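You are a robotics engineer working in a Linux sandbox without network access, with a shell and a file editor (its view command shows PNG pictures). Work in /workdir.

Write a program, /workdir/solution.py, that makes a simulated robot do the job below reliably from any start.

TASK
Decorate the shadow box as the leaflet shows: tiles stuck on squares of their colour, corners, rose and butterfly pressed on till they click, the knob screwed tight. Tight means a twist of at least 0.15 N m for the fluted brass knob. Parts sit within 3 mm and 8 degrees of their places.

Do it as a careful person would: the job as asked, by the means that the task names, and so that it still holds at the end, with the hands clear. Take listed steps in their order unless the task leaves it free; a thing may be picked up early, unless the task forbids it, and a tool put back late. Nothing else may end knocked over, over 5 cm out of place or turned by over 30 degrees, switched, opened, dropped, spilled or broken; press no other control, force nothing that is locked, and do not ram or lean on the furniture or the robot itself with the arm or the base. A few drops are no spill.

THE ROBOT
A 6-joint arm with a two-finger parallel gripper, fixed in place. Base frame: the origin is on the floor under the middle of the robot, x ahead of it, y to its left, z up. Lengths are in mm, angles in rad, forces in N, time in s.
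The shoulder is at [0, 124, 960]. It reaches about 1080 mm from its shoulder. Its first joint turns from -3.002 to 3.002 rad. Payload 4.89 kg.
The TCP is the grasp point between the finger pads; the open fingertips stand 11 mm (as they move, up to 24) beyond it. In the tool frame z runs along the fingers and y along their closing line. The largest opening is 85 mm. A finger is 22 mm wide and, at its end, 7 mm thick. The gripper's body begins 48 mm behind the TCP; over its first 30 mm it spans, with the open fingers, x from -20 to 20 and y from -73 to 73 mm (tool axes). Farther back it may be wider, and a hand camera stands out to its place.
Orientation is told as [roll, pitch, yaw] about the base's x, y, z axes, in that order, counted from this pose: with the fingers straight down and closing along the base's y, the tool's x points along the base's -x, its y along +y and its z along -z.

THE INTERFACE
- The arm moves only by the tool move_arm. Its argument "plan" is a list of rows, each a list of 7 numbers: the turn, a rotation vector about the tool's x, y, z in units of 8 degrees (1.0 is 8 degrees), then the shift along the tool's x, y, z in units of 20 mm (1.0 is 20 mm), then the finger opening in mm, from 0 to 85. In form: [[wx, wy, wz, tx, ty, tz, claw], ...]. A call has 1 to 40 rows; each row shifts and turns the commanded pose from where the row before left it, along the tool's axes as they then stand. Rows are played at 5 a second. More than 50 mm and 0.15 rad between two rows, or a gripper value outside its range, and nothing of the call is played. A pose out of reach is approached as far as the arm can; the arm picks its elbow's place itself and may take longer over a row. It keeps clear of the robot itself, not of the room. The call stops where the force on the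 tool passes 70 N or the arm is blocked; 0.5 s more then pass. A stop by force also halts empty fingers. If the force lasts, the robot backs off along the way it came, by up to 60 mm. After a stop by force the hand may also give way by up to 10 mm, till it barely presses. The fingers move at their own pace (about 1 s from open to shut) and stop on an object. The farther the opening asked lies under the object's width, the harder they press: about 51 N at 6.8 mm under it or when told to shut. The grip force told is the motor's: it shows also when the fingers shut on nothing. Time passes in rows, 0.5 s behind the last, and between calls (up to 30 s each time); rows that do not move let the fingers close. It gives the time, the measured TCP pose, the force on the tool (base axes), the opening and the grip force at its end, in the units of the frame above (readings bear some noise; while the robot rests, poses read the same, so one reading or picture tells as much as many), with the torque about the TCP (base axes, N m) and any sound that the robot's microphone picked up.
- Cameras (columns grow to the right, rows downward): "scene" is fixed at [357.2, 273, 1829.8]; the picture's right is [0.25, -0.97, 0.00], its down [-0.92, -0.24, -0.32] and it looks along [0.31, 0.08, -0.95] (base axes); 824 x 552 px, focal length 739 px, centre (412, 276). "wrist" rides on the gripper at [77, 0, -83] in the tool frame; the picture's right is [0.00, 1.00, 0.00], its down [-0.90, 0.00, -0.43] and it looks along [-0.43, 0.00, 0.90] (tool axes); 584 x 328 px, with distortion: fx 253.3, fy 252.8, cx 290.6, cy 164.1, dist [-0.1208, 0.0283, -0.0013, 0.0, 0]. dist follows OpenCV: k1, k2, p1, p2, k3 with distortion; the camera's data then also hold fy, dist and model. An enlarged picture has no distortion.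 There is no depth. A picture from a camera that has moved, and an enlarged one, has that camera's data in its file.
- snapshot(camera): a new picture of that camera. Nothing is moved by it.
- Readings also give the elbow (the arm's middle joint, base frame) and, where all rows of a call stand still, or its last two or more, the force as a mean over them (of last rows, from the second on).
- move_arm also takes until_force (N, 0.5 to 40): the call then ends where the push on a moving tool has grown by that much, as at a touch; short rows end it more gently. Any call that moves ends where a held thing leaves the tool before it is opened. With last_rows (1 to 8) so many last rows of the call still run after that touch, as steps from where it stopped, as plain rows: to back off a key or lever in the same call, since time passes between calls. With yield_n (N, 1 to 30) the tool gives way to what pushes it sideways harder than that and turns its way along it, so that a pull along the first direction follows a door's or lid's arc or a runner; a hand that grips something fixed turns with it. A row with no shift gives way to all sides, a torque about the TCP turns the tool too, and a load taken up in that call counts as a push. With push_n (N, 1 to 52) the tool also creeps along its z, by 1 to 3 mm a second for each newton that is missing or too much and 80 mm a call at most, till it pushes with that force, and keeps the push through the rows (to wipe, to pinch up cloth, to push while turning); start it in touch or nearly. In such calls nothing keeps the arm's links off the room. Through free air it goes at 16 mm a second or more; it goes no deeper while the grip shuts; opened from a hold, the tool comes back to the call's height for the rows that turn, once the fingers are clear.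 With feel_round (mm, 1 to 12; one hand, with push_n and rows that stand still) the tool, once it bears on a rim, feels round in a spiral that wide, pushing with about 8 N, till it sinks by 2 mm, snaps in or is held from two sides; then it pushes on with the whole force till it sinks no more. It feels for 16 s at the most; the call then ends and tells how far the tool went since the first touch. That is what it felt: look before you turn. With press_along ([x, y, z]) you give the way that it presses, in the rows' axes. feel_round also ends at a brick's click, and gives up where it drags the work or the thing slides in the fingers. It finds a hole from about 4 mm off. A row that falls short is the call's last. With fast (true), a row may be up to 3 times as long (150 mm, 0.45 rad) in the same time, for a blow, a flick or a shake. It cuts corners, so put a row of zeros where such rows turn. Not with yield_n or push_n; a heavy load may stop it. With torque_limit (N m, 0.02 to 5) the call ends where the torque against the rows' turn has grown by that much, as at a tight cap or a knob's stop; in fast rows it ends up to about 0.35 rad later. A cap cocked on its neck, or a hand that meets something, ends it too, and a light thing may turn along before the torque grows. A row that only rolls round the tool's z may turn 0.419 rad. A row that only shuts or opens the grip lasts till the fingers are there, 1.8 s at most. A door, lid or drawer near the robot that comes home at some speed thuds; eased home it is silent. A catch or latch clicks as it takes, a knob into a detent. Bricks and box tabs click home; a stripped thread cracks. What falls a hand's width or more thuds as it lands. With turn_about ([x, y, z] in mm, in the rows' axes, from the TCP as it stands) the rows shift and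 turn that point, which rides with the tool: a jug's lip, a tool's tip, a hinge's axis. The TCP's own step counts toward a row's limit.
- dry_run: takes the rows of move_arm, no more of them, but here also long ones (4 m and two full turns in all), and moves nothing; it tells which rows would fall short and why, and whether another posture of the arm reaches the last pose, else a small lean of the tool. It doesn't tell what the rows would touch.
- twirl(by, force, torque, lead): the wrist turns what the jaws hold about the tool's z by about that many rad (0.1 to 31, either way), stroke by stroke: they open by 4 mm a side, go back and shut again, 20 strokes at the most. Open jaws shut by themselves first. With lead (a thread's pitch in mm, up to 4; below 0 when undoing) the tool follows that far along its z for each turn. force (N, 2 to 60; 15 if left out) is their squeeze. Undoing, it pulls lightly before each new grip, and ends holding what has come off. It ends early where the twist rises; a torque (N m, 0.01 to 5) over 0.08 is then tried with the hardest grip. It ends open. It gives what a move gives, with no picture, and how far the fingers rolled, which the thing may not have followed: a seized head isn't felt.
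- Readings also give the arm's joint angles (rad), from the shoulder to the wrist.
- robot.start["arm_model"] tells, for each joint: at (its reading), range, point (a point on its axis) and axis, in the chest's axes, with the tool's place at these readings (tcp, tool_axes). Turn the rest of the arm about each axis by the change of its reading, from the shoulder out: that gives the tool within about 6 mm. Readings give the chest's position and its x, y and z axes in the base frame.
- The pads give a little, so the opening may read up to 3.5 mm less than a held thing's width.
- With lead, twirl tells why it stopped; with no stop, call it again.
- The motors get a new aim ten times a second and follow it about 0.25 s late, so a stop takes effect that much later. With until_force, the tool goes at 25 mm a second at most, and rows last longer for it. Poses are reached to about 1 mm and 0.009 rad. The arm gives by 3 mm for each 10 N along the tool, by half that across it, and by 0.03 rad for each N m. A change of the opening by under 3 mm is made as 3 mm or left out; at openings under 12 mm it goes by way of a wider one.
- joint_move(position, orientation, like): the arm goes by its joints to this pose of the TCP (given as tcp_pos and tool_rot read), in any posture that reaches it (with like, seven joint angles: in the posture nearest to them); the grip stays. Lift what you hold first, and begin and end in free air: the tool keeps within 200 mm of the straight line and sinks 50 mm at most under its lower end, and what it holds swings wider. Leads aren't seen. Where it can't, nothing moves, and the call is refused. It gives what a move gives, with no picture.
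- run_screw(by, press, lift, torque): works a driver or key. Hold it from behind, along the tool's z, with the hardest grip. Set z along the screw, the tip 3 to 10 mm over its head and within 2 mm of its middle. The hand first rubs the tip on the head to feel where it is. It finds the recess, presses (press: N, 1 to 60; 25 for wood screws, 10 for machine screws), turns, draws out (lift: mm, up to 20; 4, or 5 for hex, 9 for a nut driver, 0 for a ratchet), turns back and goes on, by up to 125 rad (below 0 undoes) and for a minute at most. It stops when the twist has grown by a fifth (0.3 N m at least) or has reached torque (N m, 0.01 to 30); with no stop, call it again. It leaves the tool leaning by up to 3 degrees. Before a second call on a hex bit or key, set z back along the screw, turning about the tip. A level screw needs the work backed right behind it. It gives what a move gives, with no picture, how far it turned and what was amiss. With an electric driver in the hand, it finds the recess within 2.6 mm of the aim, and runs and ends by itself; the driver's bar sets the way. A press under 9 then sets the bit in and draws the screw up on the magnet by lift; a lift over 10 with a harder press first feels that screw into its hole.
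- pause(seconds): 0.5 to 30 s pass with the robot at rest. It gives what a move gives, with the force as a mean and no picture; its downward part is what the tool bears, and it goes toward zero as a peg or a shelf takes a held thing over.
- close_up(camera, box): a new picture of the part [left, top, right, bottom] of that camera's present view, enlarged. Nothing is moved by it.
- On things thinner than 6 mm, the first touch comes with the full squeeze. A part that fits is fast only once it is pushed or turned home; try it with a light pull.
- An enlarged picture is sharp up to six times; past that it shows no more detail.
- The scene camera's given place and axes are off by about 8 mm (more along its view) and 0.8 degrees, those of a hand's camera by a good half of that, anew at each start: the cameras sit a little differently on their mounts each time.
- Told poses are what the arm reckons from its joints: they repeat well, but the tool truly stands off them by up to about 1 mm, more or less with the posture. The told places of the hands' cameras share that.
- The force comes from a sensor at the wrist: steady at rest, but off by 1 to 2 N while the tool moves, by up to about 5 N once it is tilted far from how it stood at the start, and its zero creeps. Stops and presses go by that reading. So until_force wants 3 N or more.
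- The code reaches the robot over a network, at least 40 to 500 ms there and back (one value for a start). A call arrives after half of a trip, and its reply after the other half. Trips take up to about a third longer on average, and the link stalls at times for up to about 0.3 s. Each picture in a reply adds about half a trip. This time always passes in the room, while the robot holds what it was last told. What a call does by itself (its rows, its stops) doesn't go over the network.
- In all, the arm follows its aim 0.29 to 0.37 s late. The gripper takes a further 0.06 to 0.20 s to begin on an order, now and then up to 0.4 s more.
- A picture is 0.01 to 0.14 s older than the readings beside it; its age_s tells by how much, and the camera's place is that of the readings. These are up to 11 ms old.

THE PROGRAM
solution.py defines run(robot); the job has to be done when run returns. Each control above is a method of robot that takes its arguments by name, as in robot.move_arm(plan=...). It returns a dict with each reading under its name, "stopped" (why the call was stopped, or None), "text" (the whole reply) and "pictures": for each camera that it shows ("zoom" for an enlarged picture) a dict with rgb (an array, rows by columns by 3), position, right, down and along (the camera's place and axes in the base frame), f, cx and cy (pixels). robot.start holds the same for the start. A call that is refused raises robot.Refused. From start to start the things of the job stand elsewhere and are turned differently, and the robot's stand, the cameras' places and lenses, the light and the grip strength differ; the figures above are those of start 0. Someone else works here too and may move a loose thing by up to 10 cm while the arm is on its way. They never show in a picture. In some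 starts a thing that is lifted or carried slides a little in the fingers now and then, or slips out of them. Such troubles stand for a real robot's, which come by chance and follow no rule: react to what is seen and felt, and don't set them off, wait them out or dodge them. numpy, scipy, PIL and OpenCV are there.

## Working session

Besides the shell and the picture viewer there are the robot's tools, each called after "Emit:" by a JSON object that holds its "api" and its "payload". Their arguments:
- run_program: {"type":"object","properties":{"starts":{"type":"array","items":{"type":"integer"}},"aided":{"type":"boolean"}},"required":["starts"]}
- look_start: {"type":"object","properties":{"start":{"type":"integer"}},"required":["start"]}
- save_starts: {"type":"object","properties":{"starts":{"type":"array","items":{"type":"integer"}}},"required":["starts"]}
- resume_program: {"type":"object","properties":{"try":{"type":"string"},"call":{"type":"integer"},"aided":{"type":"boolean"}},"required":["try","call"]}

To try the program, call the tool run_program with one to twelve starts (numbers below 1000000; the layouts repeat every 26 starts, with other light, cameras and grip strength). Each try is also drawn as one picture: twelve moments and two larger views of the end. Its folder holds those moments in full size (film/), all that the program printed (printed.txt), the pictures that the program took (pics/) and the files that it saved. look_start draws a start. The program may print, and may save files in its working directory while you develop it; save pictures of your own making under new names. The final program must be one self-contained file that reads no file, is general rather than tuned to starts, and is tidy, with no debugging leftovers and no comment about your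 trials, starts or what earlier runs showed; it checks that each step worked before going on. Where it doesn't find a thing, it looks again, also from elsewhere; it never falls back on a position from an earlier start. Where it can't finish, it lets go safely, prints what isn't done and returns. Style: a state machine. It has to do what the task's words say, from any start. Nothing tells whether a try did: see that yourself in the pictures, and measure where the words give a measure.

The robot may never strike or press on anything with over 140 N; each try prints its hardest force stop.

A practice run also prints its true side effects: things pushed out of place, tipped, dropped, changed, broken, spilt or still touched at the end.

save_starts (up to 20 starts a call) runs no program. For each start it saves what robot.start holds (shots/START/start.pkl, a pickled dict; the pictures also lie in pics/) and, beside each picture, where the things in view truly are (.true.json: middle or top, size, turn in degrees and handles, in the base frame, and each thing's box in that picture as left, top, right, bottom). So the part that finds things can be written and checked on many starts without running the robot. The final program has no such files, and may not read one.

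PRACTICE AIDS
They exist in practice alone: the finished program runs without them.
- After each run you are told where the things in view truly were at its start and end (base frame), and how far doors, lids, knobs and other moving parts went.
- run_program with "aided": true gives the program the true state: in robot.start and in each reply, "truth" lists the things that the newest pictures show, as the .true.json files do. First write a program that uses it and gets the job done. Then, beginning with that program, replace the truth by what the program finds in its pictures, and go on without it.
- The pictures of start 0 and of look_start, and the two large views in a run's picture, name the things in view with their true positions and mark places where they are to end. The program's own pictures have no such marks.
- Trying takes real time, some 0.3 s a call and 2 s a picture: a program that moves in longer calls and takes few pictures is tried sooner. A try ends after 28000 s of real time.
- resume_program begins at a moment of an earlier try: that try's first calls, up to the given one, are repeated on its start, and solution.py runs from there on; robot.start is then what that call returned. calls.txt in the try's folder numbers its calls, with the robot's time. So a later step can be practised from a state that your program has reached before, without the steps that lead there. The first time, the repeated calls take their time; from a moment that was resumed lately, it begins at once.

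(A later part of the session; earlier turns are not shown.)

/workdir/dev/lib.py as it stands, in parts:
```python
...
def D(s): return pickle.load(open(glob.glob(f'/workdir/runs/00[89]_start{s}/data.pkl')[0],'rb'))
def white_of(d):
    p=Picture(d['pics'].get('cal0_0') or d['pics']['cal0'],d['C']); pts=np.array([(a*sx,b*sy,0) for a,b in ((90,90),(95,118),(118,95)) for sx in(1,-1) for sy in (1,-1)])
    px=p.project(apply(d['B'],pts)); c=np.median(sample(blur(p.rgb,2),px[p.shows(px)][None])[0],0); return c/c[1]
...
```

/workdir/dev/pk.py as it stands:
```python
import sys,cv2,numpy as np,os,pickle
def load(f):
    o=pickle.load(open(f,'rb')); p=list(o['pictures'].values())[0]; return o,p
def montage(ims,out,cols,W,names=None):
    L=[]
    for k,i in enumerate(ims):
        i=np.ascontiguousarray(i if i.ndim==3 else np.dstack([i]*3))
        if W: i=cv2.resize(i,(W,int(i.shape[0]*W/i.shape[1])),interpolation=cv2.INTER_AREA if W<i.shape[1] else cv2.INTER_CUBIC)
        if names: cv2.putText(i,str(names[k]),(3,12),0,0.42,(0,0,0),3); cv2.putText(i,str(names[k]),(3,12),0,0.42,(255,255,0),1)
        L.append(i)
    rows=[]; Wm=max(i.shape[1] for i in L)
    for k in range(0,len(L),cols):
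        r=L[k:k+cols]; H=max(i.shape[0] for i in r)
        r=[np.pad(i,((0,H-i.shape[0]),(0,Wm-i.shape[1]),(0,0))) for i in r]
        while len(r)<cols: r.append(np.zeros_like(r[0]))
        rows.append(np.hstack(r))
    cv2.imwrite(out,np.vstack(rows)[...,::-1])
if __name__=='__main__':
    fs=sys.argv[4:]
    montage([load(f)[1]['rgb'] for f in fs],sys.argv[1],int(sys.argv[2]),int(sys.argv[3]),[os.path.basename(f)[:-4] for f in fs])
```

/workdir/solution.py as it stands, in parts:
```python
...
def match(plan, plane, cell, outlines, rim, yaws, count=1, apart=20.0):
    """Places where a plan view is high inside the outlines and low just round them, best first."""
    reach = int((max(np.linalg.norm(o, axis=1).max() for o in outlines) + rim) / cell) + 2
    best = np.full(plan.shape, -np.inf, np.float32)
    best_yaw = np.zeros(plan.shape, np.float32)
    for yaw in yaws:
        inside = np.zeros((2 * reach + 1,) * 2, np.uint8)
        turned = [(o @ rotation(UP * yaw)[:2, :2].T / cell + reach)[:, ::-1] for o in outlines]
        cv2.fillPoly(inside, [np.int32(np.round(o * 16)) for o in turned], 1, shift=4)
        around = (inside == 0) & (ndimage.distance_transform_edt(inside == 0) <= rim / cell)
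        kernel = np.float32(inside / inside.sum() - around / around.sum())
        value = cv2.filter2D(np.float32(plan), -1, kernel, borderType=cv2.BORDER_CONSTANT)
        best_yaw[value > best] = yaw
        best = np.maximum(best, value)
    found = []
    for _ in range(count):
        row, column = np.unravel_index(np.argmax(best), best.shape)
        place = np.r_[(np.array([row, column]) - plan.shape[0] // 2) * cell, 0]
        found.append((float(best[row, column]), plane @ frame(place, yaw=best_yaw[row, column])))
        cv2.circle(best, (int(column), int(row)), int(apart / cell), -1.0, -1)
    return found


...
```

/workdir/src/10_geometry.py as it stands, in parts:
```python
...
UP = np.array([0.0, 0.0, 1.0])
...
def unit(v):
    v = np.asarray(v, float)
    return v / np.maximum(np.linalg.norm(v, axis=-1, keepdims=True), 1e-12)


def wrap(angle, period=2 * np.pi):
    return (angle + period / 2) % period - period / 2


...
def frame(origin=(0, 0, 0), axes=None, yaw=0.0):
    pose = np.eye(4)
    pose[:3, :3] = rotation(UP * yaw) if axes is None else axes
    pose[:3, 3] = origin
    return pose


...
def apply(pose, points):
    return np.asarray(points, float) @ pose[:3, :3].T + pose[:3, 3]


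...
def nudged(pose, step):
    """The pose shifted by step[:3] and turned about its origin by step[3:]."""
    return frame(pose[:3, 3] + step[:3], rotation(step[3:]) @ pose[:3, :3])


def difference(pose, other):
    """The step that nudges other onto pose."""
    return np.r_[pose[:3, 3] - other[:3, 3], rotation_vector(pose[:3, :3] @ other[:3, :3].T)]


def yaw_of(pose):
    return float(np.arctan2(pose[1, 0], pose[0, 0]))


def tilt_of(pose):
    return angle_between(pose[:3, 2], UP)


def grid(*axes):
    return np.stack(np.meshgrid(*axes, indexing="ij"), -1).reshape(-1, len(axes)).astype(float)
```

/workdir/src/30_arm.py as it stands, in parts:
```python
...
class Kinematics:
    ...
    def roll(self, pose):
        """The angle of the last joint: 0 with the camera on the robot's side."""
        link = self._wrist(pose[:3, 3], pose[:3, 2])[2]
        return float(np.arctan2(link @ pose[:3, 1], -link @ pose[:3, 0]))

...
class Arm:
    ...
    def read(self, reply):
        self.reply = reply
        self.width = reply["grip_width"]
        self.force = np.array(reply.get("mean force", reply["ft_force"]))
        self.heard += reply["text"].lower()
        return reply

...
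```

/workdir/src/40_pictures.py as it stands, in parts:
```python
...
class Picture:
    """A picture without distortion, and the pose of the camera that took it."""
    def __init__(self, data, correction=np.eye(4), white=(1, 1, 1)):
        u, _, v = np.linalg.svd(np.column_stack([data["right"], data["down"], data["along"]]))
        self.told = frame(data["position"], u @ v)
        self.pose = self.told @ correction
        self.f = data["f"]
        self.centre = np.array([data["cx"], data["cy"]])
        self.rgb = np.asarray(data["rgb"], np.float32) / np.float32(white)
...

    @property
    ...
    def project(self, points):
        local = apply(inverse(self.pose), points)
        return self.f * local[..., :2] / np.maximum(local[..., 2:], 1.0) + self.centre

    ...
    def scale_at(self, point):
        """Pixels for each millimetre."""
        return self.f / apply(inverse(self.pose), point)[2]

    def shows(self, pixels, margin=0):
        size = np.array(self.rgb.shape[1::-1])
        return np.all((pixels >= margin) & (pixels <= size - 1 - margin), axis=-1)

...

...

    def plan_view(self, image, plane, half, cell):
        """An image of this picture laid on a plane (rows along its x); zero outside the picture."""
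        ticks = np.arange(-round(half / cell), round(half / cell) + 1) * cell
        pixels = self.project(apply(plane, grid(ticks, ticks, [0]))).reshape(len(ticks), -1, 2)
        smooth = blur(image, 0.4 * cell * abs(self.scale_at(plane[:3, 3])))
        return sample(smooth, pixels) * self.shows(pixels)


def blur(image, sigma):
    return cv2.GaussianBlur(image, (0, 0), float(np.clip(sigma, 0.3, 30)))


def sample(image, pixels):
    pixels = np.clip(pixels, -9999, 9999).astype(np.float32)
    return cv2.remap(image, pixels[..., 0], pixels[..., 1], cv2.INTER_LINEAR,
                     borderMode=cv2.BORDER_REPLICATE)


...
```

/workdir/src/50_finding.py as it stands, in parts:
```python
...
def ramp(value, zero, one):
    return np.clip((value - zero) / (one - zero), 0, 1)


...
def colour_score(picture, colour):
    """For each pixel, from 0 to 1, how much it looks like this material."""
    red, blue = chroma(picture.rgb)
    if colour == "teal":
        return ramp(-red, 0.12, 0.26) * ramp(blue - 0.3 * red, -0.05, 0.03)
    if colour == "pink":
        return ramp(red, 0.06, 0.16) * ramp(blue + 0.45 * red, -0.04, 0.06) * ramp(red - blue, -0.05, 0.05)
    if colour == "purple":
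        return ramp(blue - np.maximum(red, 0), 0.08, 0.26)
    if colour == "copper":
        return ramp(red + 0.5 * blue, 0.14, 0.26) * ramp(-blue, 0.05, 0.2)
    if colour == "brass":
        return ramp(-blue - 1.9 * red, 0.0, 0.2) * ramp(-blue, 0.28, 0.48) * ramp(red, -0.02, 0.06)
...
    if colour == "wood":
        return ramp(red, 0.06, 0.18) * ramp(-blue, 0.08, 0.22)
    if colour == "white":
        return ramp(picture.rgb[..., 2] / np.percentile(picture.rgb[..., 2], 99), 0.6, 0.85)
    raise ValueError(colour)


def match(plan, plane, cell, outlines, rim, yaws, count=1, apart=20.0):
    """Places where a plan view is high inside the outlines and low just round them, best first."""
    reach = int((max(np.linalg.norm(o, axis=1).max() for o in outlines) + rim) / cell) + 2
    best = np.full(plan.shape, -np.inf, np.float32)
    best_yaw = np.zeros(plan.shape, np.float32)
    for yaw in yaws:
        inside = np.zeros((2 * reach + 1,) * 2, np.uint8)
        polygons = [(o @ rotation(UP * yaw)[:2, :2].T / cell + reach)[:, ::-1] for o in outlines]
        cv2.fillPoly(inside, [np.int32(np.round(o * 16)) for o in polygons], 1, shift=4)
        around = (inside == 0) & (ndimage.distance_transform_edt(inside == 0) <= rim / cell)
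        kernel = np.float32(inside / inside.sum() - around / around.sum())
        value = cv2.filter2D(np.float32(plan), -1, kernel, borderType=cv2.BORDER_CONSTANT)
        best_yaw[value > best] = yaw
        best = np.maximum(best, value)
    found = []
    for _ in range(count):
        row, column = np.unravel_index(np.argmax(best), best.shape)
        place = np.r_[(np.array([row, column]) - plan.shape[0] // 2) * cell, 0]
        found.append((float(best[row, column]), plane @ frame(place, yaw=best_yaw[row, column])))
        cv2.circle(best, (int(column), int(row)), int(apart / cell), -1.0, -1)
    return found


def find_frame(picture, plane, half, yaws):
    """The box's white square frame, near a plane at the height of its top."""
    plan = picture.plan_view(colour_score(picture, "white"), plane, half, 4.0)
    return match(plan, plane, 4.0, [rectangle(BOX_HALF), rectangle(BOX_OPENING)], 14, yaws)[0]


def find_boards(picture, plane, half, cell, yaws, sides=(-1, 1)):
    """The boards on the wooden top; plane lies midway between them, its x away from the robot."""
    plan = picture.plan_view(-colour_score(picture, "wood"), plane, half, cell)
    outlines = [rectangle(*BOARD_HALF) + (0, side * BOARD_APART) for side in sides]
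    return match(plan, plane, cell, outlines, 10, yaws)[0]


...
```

View /workdir/tmp/a.png

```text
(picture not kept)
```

```bash
cd /workdir && cat > src/20_kit.py <<'E'
# ---------------------------------------------------------------- the kit

def rectangle(half_x, half_y=None):
    return np.array([[1, 1], [-1, 1], [-1, -1], [1, -1]]) * [half_x, half_y or half_x]


def circle(radius, count=36):
    angles = np.arange(count) * 2 * np.pi / count
    return radius * np.c_[np.cos(angles), np.sin(angles)]


def mirrored(half, signs):
    return np.vstack([half, np.array(half)[::-1] * signs])


def raised(outline, height):
    return np.c_[outline, np.full(len(outline), float(height))]


def prism(outline, bottom, top):
    return np.array([raised(outline, bottom), raised(outline, top)])


def turned(*profile):
    return np.array([raised(circle(radius), height) for radius, height in profile])


def along_edges(starts, ends, spacing):
    """Points along straight edges, and the direction of the edge at each."""
    counts = np.int32(np.ceil(np.linalg.norm(ends - starts, axis=1) / spacing))
    points = [a + (b - a) * (k + 0.5) / n for a, b, n in zip(starts, ends, counts) for k in range(n)]
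    return np.reshape(points, (-1, 3)), np.repeat(unit(ends - starts), counts, axis=0)


class Shape:
    """A body made of solids, each a stack of rings. Marks are rings that show within its outline."""

    def __init__(self, *solids, marks=()):
        self.solids = solids
        self.corners = np.vstack([solid.reshape(-1, 3) for solid in solids])
        self.middle = (self.corners.min(0) + self.corners.max(0)) / 2
        self.radius = np.linalg.norm(self.corners - self.middle, axis=1).max()
        self.height = self.corners[:, 2].max()
        spacing = self.radius / 50
        pairs = [(s, np.roll(s, 1, axis=1)) for s in solids] + [(s[:-1], s[1:]) for s in solids]
        starts, ends = (np.vstack([pair[k].reshape(-1, 3) for pair in pairs]) for k in (0, 1))
        self.points = along_edges(starts, ends, spacing)[0]
        self.marks = [along_edges(ring, np.roll(ring, 1, axis=0), 2 * spacing) for ring in marks]


BOX_HALF, BOX_OPENING, BOX_HEIGHT = 127.0, 79.0, 36.0
BOARD_HALF, BOARD_APART, BOARD_HEIGHT = (140.0, 100.0), 280.0, 8.0
SQUARES = np.array([(-103, y) for y in range(-60, 61, 30)] + [(x, -103) for x in range(-60, 61, 30)], float)

TILE = Shape(prism(rectangle(11), 0, 8.8))
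CORNER = Shape(prism([(-16.4, -16.4), (30.4, -16.4), (27.3, -7.7), (16.9, -3.7), (10.3, 10.3),
                      (-3.7, 16.9), (-7.7, 27.3), (-16.4, 30.4)], 0, 2.6),
               turned((7.5, 2.6), (7.5, 11)), marks=[raised(circle(7.5), 11)])
TRIM = Shape(prism(mirrored(mirrored([(62, 0), (54, 7), (51, 12.6), (44, 17), (38, 15)], (-1, 1)), (1, -1)),
                   0, 6.6),
             marks=[raised(circle(3.8, 24) + (-28, 0), 6.6), raised(circle(3.4, 24) + (38, 0), 6.6)])
KNOB = Shape(turned((9, 0), (9, 3), (6.3, 4.5), (6.3, 8.5), (12.5, 13.5), (14.8, 17), (14.8, 25),
                    (12, 28.7), (6, 30.6), (1, 31)))
ROSE = Shape(turned((17, 0), (17, 7), (14, 10), (9, 13), (3, 15)))
BUTTERFLY = Shape(prism(mirrored([(1.2, 12.4), (2.9, 10), (2.6, 7), (4, 7), (9, 14), (16, 18.7), (23.8, 21.2),
                                  (27.5, 17.5), (28.8, 10.5), (27, 4.7), (24, 0.7), (19, -1.7), (22.5, -6),
                                  (23.8, -12.3), (19.5, -18), (13.2, -20.6), (8.5, -18), (4.3, -12.6),
                                  (2.3, -12.6), (0, -20)], (-1, 1)), 0, 2.5),
                  turned((7, 2.5), (7, 11.7), (3, 13.5)), marks=[raised(circle(7), 11.7)])
PIN = Shape(turned((2.5, 0), (2.5, 6), (1.3, 7.5)))
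STUD = Shape(turned((3, 0), (3, 19), (2, 20)))


E
python - <<'E'
import re
s=open('/workdir/src/50_finding.py').read()
s=s.replace('''    if colour == "wood":''','''    if colour == "pewter":
        return ramp(abs(red + blue - 0.06), 0.12, 0.05) * ramp(abs(red - blue), 0.4, 0.15)
    if colour == "wood":''')
s=s.replace("turned = [(o @","polygons = [(o @").replace("for o in turned]","for o in polygons]")
open('/workdir/src/50_finding.py','w').write(s)
E
cat > src/60_fitting.py <<'E'
# ---------------------------------------------------------------- measuring poses

def silhouette(shape, project, size):
    """The mask of a shape whose points the given function takes to pixels."""
    mask = np.zeros(size, np.uint8)
    for solid in shape.solids:
        rings = np.int32(np.clip(project(solid), -9999, 9999) * 16)
        for ring in rings:
            cv2.fillPoly(mask, [ring], 1, shift=4)
        beside = np.roll(rings, 1, axis=1)
        for wall in np.stack([rings[:-1], rings[1:], beside[1:], beside[:-1]], 2).reshape(-1, 4, 2):
            cv2.fillConvexPoly(mask, wall, 1, shift=4)
    return mask


class View:
    """A picture made ready for fitting the outline of a thing of one colour."""

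    def __init__(self, picture, colour):
        self.picture = picture
        self.score = np.float32(colour_score(picture, colour))
        self.sharp = blur(picture.rgb, 0.7)

    def mask(self, shape, pose):
        return silhouette(shape, lambda points: self.picture.project(apply(pose, points)), self.score.shape)

    def outline(self, shape, pose):
        """Points of the shape that lie on its outline, with the outward direction in the picture."""
        mask = self.mask(shape, pose)
        contours = cv2.findContours(mask, cv2.RETR_LIST, cv2.CHAIN_APPROX_NONE)[0]
        if not contours:
            return np.zeros((0, 3)), np.zeros((0, 2))
        rim = np.vstack(contours)[::3, 0]
        slope = np.gradient(blur(np.float32(mask), 2))
        normals = -unit(np.stack([s[rim[:, 1], rim[:, 0]] for s in slope[::-1]], 1))
        pixels = self.picture.project(apply(pose, shape.points))
        near = cKDTree(pixels).query(rim + normals, k=3)[1]
        outermost = np.einsum("nkd,nd->nk", pixels[near], normals).argmax(1)
        return shape.points[near[np.arange(len(rim)), outermost]], normals

    def edges(self, shape, pose, width):
        """Where the picture has the shape's edges: points, normals, pixels and weights."""
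        picture = self.picture
        scale = picture.scale_at(apply(pose, shape.middle))
        points, normals = self.outline(shape, pose)
        outer = len(points)
        fine = width < 0.7
        for ring, tangents in shape.marks if fine else ():
            way = unit(picture.project(apply(pose, ring + tangents)) - picture.project(apply(pose, ring)))
            points, normals = np.vstack([points, ring]), np.vstack([normals, way[:, ::-1] * [1, -1]])
        pixels = picture.project(apply(pose, points))
        if not outer:
            return points, normals, pixels, np.zeros(len(points))
        spread = max(width * scale, 1.2)
        steps = np.linspace(-3, 3, 37) * spread
        lines = pixels[:, None] + normals[:, None] * steps[:, None]
        steps = (steps[1:] + steps[:-1]) / 2
        window = np.exp(-0.5 * (steps / spread) ** 2)
        fall = np.maximum(-np.diff(sample(blur(self.score, max(0.3 * spread, 1.0)), lines), axis=1), 0)
        weights = ramp(fall @ window, 0.03, 0.3)
        if fine:
            contrast = np.linalg.norm(np.diff(sample(self.sharp, lines), axis=1), axis=2)
            fall[outer:], weights[outer:] = 1, ramp(contrast[outer:] @ window, 8, 40)
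            fall = fall * contrast
        strength = fall ** 2 * window + 1e-12
        offsets = strength @ steps / strength.sum(1)
        return points, normals / scale, pixels + normals * offsets[:, None], weights * picture.clear(pixels)

    def agreement(self, shape, pose):
        """The share of the shape's visible outline that the picture bears out."""
        points, normals, pixels, weights = self.edges(shape, pose, 0.8)
        expected = self.picture.project(apply(pose, points))
        misses = abs(np.sum((pixels - expected) * normals, axis=1))
        return float(weights @ ramp(misses, 1.0, 0.5) / max(self.picture.clear(expected).sum(), 15))


def fit(shape, views, pose, freedom, reach=3.0, expected=None):
    """The pose that lays the shape's outline on the pictures, and how well it then agrees.

    Each row of freedom is a step (shift and turn, in base axes) by which the pose may well be off;
    reach is how far from the first guess edges are looked for.
    """
    expected = pose if expected is None else expected
    amounts = np.linalg.lstsq(freedom.T, difference(pose, expected), rcond=None)[0]
    for width in np.r_[np.geomspace(max(reach, 0.8), 0.8, int(2 + 2 * reach)), 0.6, 0.45, 0.35, 0.3]:
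        pose = nudged(expected, amounts @ freedom)
        normal, right = np.eye(len(amounts)), -amounts
        for view in views:
            points, normals, pixels, weights = view.edges(shape, pose, width)
            seen = [np.sum((view.picture.project(apply(nudged(pose, step), points)) - pixels) * normals, 1)
                    for step in np.vstack([np.zeros(6), freedom * 1e-3])]
            slopes = (np.array(seen[1:]) - seen[0]) * 1e3
            weights = weights / (1 + (2 * seen[0] / width) ** 2) / (2 * width) ** 2
            normal = normal + (slopes * weights) @ slopes.T
            right = right - (slopes * weights) @ seen[0]
        amounts = amounts + np.linalg.solve(normal, right)
    pose = nudged(expected, amounts @ freedom)
    return pose, min(view.agreement(shape, pose) for view in views)


E
python - <<'E'
s=open('/workdir/src/40_pictures.py').read()
s=s.replace('''        self.rgb = np.asarray(data["rgb"], np.float32) / np.float32(white)
''','''        self.rgb = np.asarray(data["rgb"], np.float32) / np.float32(white)
        self.hidden = np.zeros(self.rgb.shape[:2], np.uint8)
''')
s=s.replace('''    def plan_view(''','''    def hide(self, points):
        """Marks what lies behind a convex body as not to be relied on."""
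        pixels = np.int32(np.clip(self.project(points), -9999, 9999))
        cv2.fillConvexPoly(self.hidden, cv2.convexHull(pixels), 1)

    def clear(self, pixels):
        column, row = np.int32(np.clip(pixels, 0, np.array(self.hidden.shape[::-1]) - 1)).T
        return self.shows(pixels, 4) & (self.hidden[row, column].T == 0)

    def plan_view(''')
open('/workdir/src/40_pictures.py','w').write(s)
E
cat >> dev/lib.py <<'E'
def overlay(view,shape,pose,crop=1.25,size=230,gain=1.3):
    p=view.picture; im=np.uint8(np.clip(p.rgb*gain,0,255)); c=p.project(apply(pose,shape.middle)); r=crop*shape.radius*p.scale_at(apply(pose,shape.middle)); k=size/2/r
    M=np.array([[k,0,size/2-k*c[0]],[0,k,size/2-k*c[1]]]); im=cv2.warpAffine(im,M,(size,size),flags=cv2.INTER_CUBIC)
    pts,n,px,w=view.edges(shape,pose,0.3)
    for q,ww in zip(p.project(apply(pose,pts)),w):
        q=M@[*q,1]; cv2.circle(im,(int(q[0]*8),int(q[1]*8)),4,(0,255,0) if ww>0.5 else (255,0,0),-1,cv2.LINE_AA,3)
    return im
E
cat > dev/t2.py <<'E'
exec(open('/workdir/dev/lib.py').read())
rng=np.random.default_rng(0); ims=[];names=[]
F=np.diag([8,8,6,0.35,0.35,0.35])
for s in (52,54,65,73,63,61):
    d=D(s); w=white_of(d); T=d['start']['truth']
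    for k in d['pics']:
        if not k.endswith('_1'): continue
        n=k[:-2]; base=n.rstrip('0123456789')
        if base not in('corner','trim','pink','teal'): continue
        t=T[int(n[len(base):])] if base!='trim' else [t for t in T if 'trim' in t['name']][0]
        sh,col={'corner':(CORNER,'pewter'),'trim':(TRIM,'brass'),'pink':(TILE,'pink'),'teal':(TILE,'teal')}[base]
        V=[View(Picture(d['pics'][f'{n}_{i}'],d['C'],w),col) for i in (0,1)]
        P0=frame(np.array(t['centre'])+rng.normal(0,1.5,3),yaw=np.radians(t['yaw']+rng.normal(0,3)))@frame(-sh.middle)
        t0=time.time(); P,a=fit(sh,V,P0,F)
        print(s,n,'agree %.2f'%a,apply(P,sh.middle)-t['centre'],'yaw %.1f tilt %.1f/%d'%(np.degrees(wrap(yaw_of(P)-np.radians(t['yaw']))),np.degrees(tilt_of(P)),t['tilt']),'%.1fs'%(time.time()-t0))
        if a<0.8: ims+=[overlay(v,sh,P) for v in V]; names+=[f'{s} {n}']*2
if ims: montage(ims[:32],'tmp/a.png',8,0,names)
E
python dev/t2.py
```

```text
52 corner11 agree 0.97 [ 1.89  0.59 -0.72] yaw 0.8 tilt 4.4/0 0.1s
52 corner12 agree 0.93 [ 1.25  2.02 -0.1 ] yaw -0.4 tilt 3.1/0 0.1s
52 corner13 agree 0.98 [0.97 0.07 0.49] yaw 0.3 tilt 0.8/0 0.1s
52 corner14 agree 0.90 [0.52 0.96 0.84] yaw -0.3 tilt 21.6/20 0.1s
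52 trim agree 0.88 [ 1.21  1.57 -1.31] yaw -0.2 tilt 4.6/0 0.1s
52 pink10 agree 0.88 [1.28 0.75 0.07] yaw 2.6 tilt 20.8/16 0.1s
52 pink4 agree 0.85 [ 1.13  1.07 -0.01] yaw -0.2 tilt 5.8/0 0.1s
52 teal5 agree 0.80 [ 1.13  1.11 -0.37] yaw -0.2 tilt 7.2/0 0.1s
52 pink8 agree 0.89 [ 1.09  1.43 -0.22] yaw 0.8 tilt 6.9/0 0.1s
54 corner11 agree 0.91 [-0.22  1.62 -1.06] yaw -0.3 tilt 3.6/0 0.1s
54 corner12 agree 0.92 [-0.63  1.31 -0.09] yaw 0.0 tilt 0.6/0 0.1s
54 corner13 agree 0.93 [-0.89  0.8  -0.06] yaw 0.1 tilt 10.9/11 0.1s
54 corner14 agree 0.94 [-0.98  0.58  0.07] yaw 0.3 tilt 2.7/0 0.1s
54 trim agree 0.94 [-0.51  0.82 -1.12] yaw -0.5 tilt 7.6/6 0.1s
54 pink8 agree 0.76 [-1.28  1.12  0.42] yaw -0.5 tilt 19.8/33 0.1s
54 teal7 agree 0.45 [ 0.45  0.45 -0.08] yaw -1.4 tilt 31.1/24 0.1s
54 teal3 agree 0.60 [0.08 0.62 1.73] yaw -1.7 tilt 30.5/0 0.1s
54 pink10 agree 0.72 [-0.86  0.55 -0.2 ] yaw -2.6 tilt 12.2/0 0.1s
65 corner11 agree 0.94 [ 0.86  0.14 -0.35] yaw 0.3 tilt 25.5/26 0.1s
65 corner12 agree 0.94 [ 1.94  0.29 -0.23] yaw -0.2 tilt 1.2/0 0.1s
65 corner13 agree 0.94 [ 1.38  0.18 -0.21] yaw -0.6 tilt 2.0/0 0.1s
65 corner14 agree 0.96 [0.63 0.56 0.68] yaw -0.2 tilt 10.9/12 0.1s
65 trim agree 0.94 [ 1.28  0.07 -1.6 ] yaw -0.4 tilt 6.3/0 0.1s
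65 pink6 agree 0.89 [ 0.92 -0.69 -0.9 ] yaw -1.5 tilt 28.4/26 0.1s
65 teal3 agree 0.74 [ 0.8  -0.98 -0.88] yaw -0.0 tilt 28.4/25 0.1s
65 pink8 agree 0.70 [ 0.34 -0.45  0.31] yaw -1.5 tilt 4.5/23 0.1s
65 teal5 agree 0.79 [ 1.02 -0.09 -0.19] yaw 1.5 tilt 11.0/0 0.1s
73 corner11 agree 0.98 [ 1.02  0.26 -0.36] yaw 0.1 tilt 10.5/14 0.1s
73 corner12 agree 0.94 [0.46 0.87 0.18] yaw 0.3 tilt 1.7/0 0.1s
73 corner13 agree 0.99 [1.43 1.13 0.05] yaw -0.5 tilt 18.0/16 0.1s
73 corner14 agree 0.98 [ 1.02  0.54 -1.21] yaw 0.3 tilt 4.4/0 0.1s
73 trim agree 0.96 [ 1.52  0.6  -1.41] yaw -0.3 tilt 6.5/0 0.1s
73 teal1 agree 0.55 [ 1.44  0.6  -1.18] yaw 0.1 tilt 5.5/29 0.1s
73 pink8 agree 0.61 [ 1.65  0.13 -1.42] yaw 1.1 tilt 22.3/27 0.1s
73 teal5 agree 0.52 [ 0.94  0.22 -2.1 ] yaw 2.8 tilt 22.0/22 0.1s
73 teal9 agree 0.79 [ 1.74  0.35 -1.39] yaw 2.1 tilt 25.5/21 0.1s
63 corner11 agree 0.94 [0.35 1.15 0.29] yaw -0.5 tilt 2.1/0 0.1s
63 corner12 agree 0.93 [-0.45  1.22  0.25] yaw -0.7 tilt 12.5/13 0.1s
63 corner13 agree 0.96 [-0.17  0.89  0.17] yaw 0.2 tilt 1.6/0 0.1s
63 corner14 agree 0.96 [ 0.28  0.59 -0.03] yaw 1.2 tilt 14.1/17 0.1s
63 trim agree 0.76 [ 1.11  0.19 -0.65] yaw 0.0 tilt 11.6/0 0.1s
63 teal1 agree 0.73 [ 0.38  1.34 -0.27] yaw 0.1 tilt 27.9/26 0.1s
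63 pink8 agree 0.93 [ 1.05  0.48 -0.74] yaw -0.6 tilt 26.0/23 0.1s
63 pink6 agree 0.86 [ 0.28  1.01 -0.1 ] yaw -0.7 tilt 23.9/20 0.1s
63 pink4 agree 0.92 [ 0.57  0.8  -1.08] yaw 0.4 tilt 9.6/0 0.1s
61 corner11 agree 0.93 [ 0.69 -0.09 -0.58] yaw 0.1 tilt 4.3/0 0.1s
61 corner12 agree 0.97 [ 0.36  0.15 -0.06] yaw -0.3 tilt 4.4/0 0.1s
61 corner13 agree 0.94 [0.25 0.12 0.55] yaw 0.1 tilt 1.7/0 0.1s
61 corner14 agree 0.95 [ 1.04  0.06 -0.02] yaw 0.1 tilt 3.9/0 0.1s
61 trim agree 0.75 [ 0.6  -1.65 -1.79] yaw -0.2 tilt 5.1/4 0.1s
61 teal3 agree 0.45 [ 1.12 -0.4  -0.51] yaw -0.4 tilt 1.3/0 0.1s
61 pink10 agree 0.68 [ 0.58 -0.67  1.33] yaw -1.3 tilt 10.0/0 0.1s
61 teal9 agree 0.51 [ 0.97 -0.58  0.56] yaw -1.3 tilt 13.1/0 0.1s
61 teal1 agree 0.72 [ 1.2  -0.44 -0.08] yaw 1.7 tilt 9.6/0 0.1s
```

View /workdir/tmp/a.png

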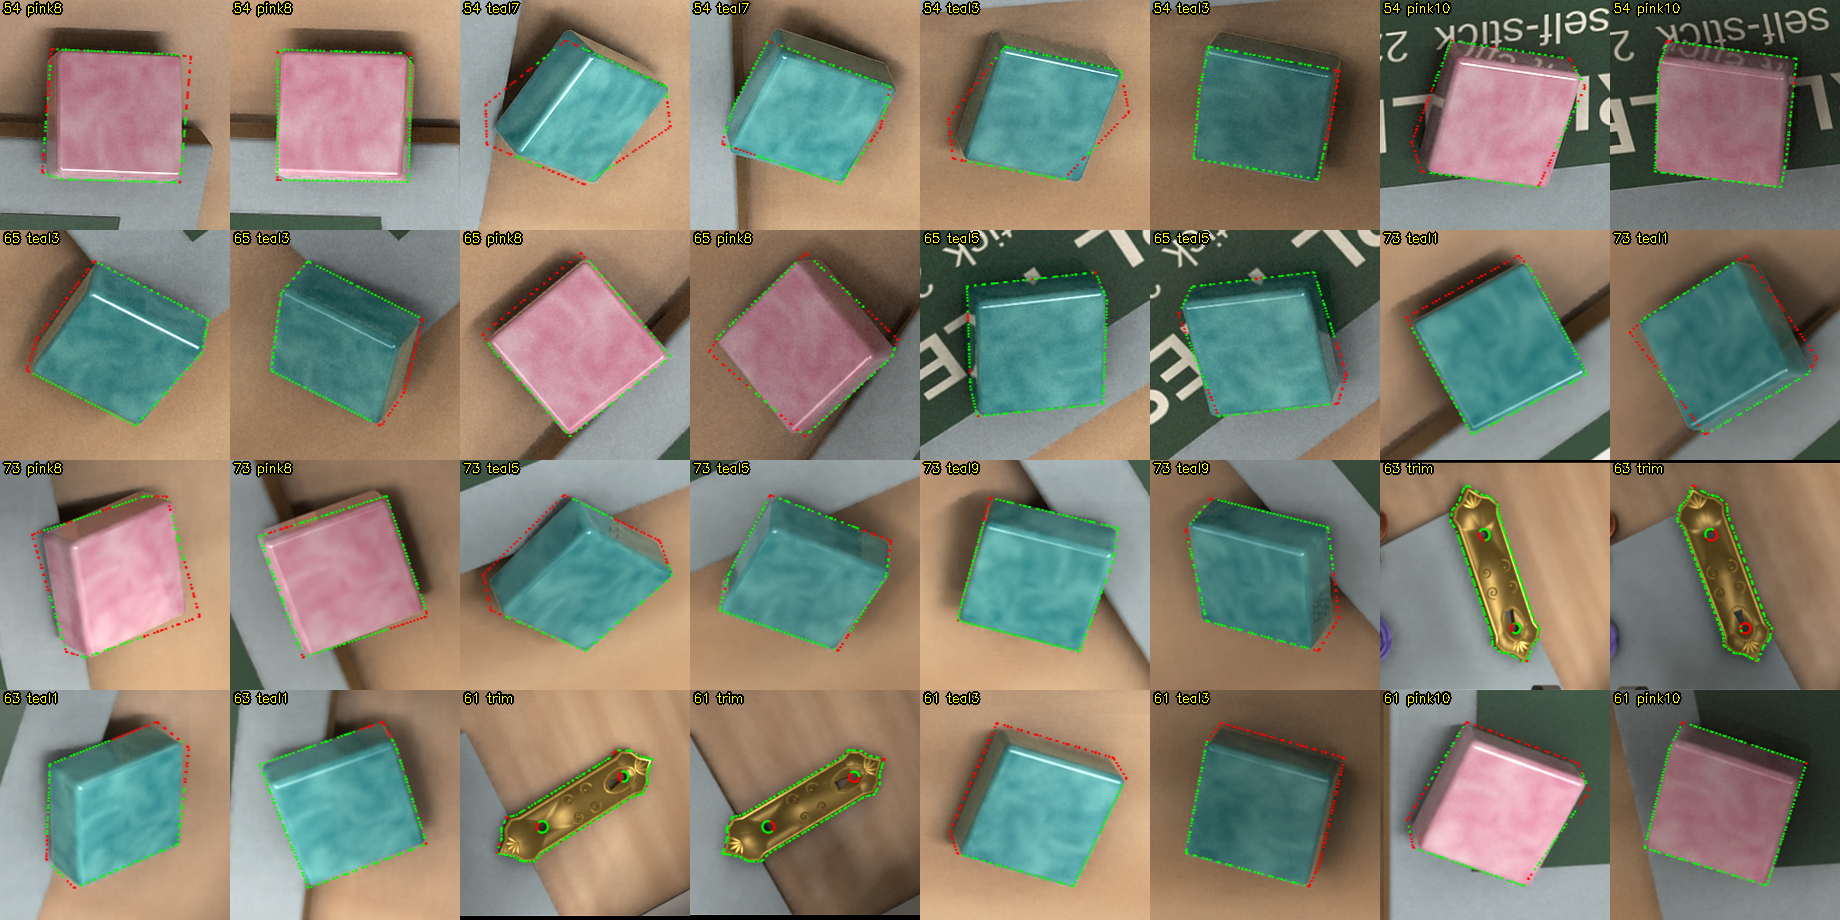

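```bash
cd /workdir && cat > dev/v3.py <<'E'
exec(open('/workdir/dev/lib.py').read())
ims=[];names=[];DD={}
for s in range(26):
    st=pickle.load(open(f'shots/{s}/start.pkl','rb')); sc=Picture(st['pictures']['scene'])
    c=find_frame(sc,frame([500,0,766]),900,np.radians(np.arange(0,90,5)))[1][:3,3]
    Dk=find_boards(sc,frame(c-UP*28,yaw=np.arctan2(c[1],c[0]-60)),560,4.0,np.radians(np.arange(-80,80,2)))[1]; DD[s]=Dk
    xs=np.arange(330,-230,-2.9); ys=np.arange(640,-540,-2.9)
    px=sc.project(apply(Dk,grid(xs,ys,[0]))).reshape(len(xs),len(ys),2)
    ims.append(np.uint8(sample(sc.rgb,px)*sc.shows(px)[...,None])); names.append(s)
pickle.dump(DD,open('tmp/desks.pkl','wb'))
montage(ims,'tmp/a.png',4,0,names)
E
python dev/v3.py
```

```text
(no output)
```

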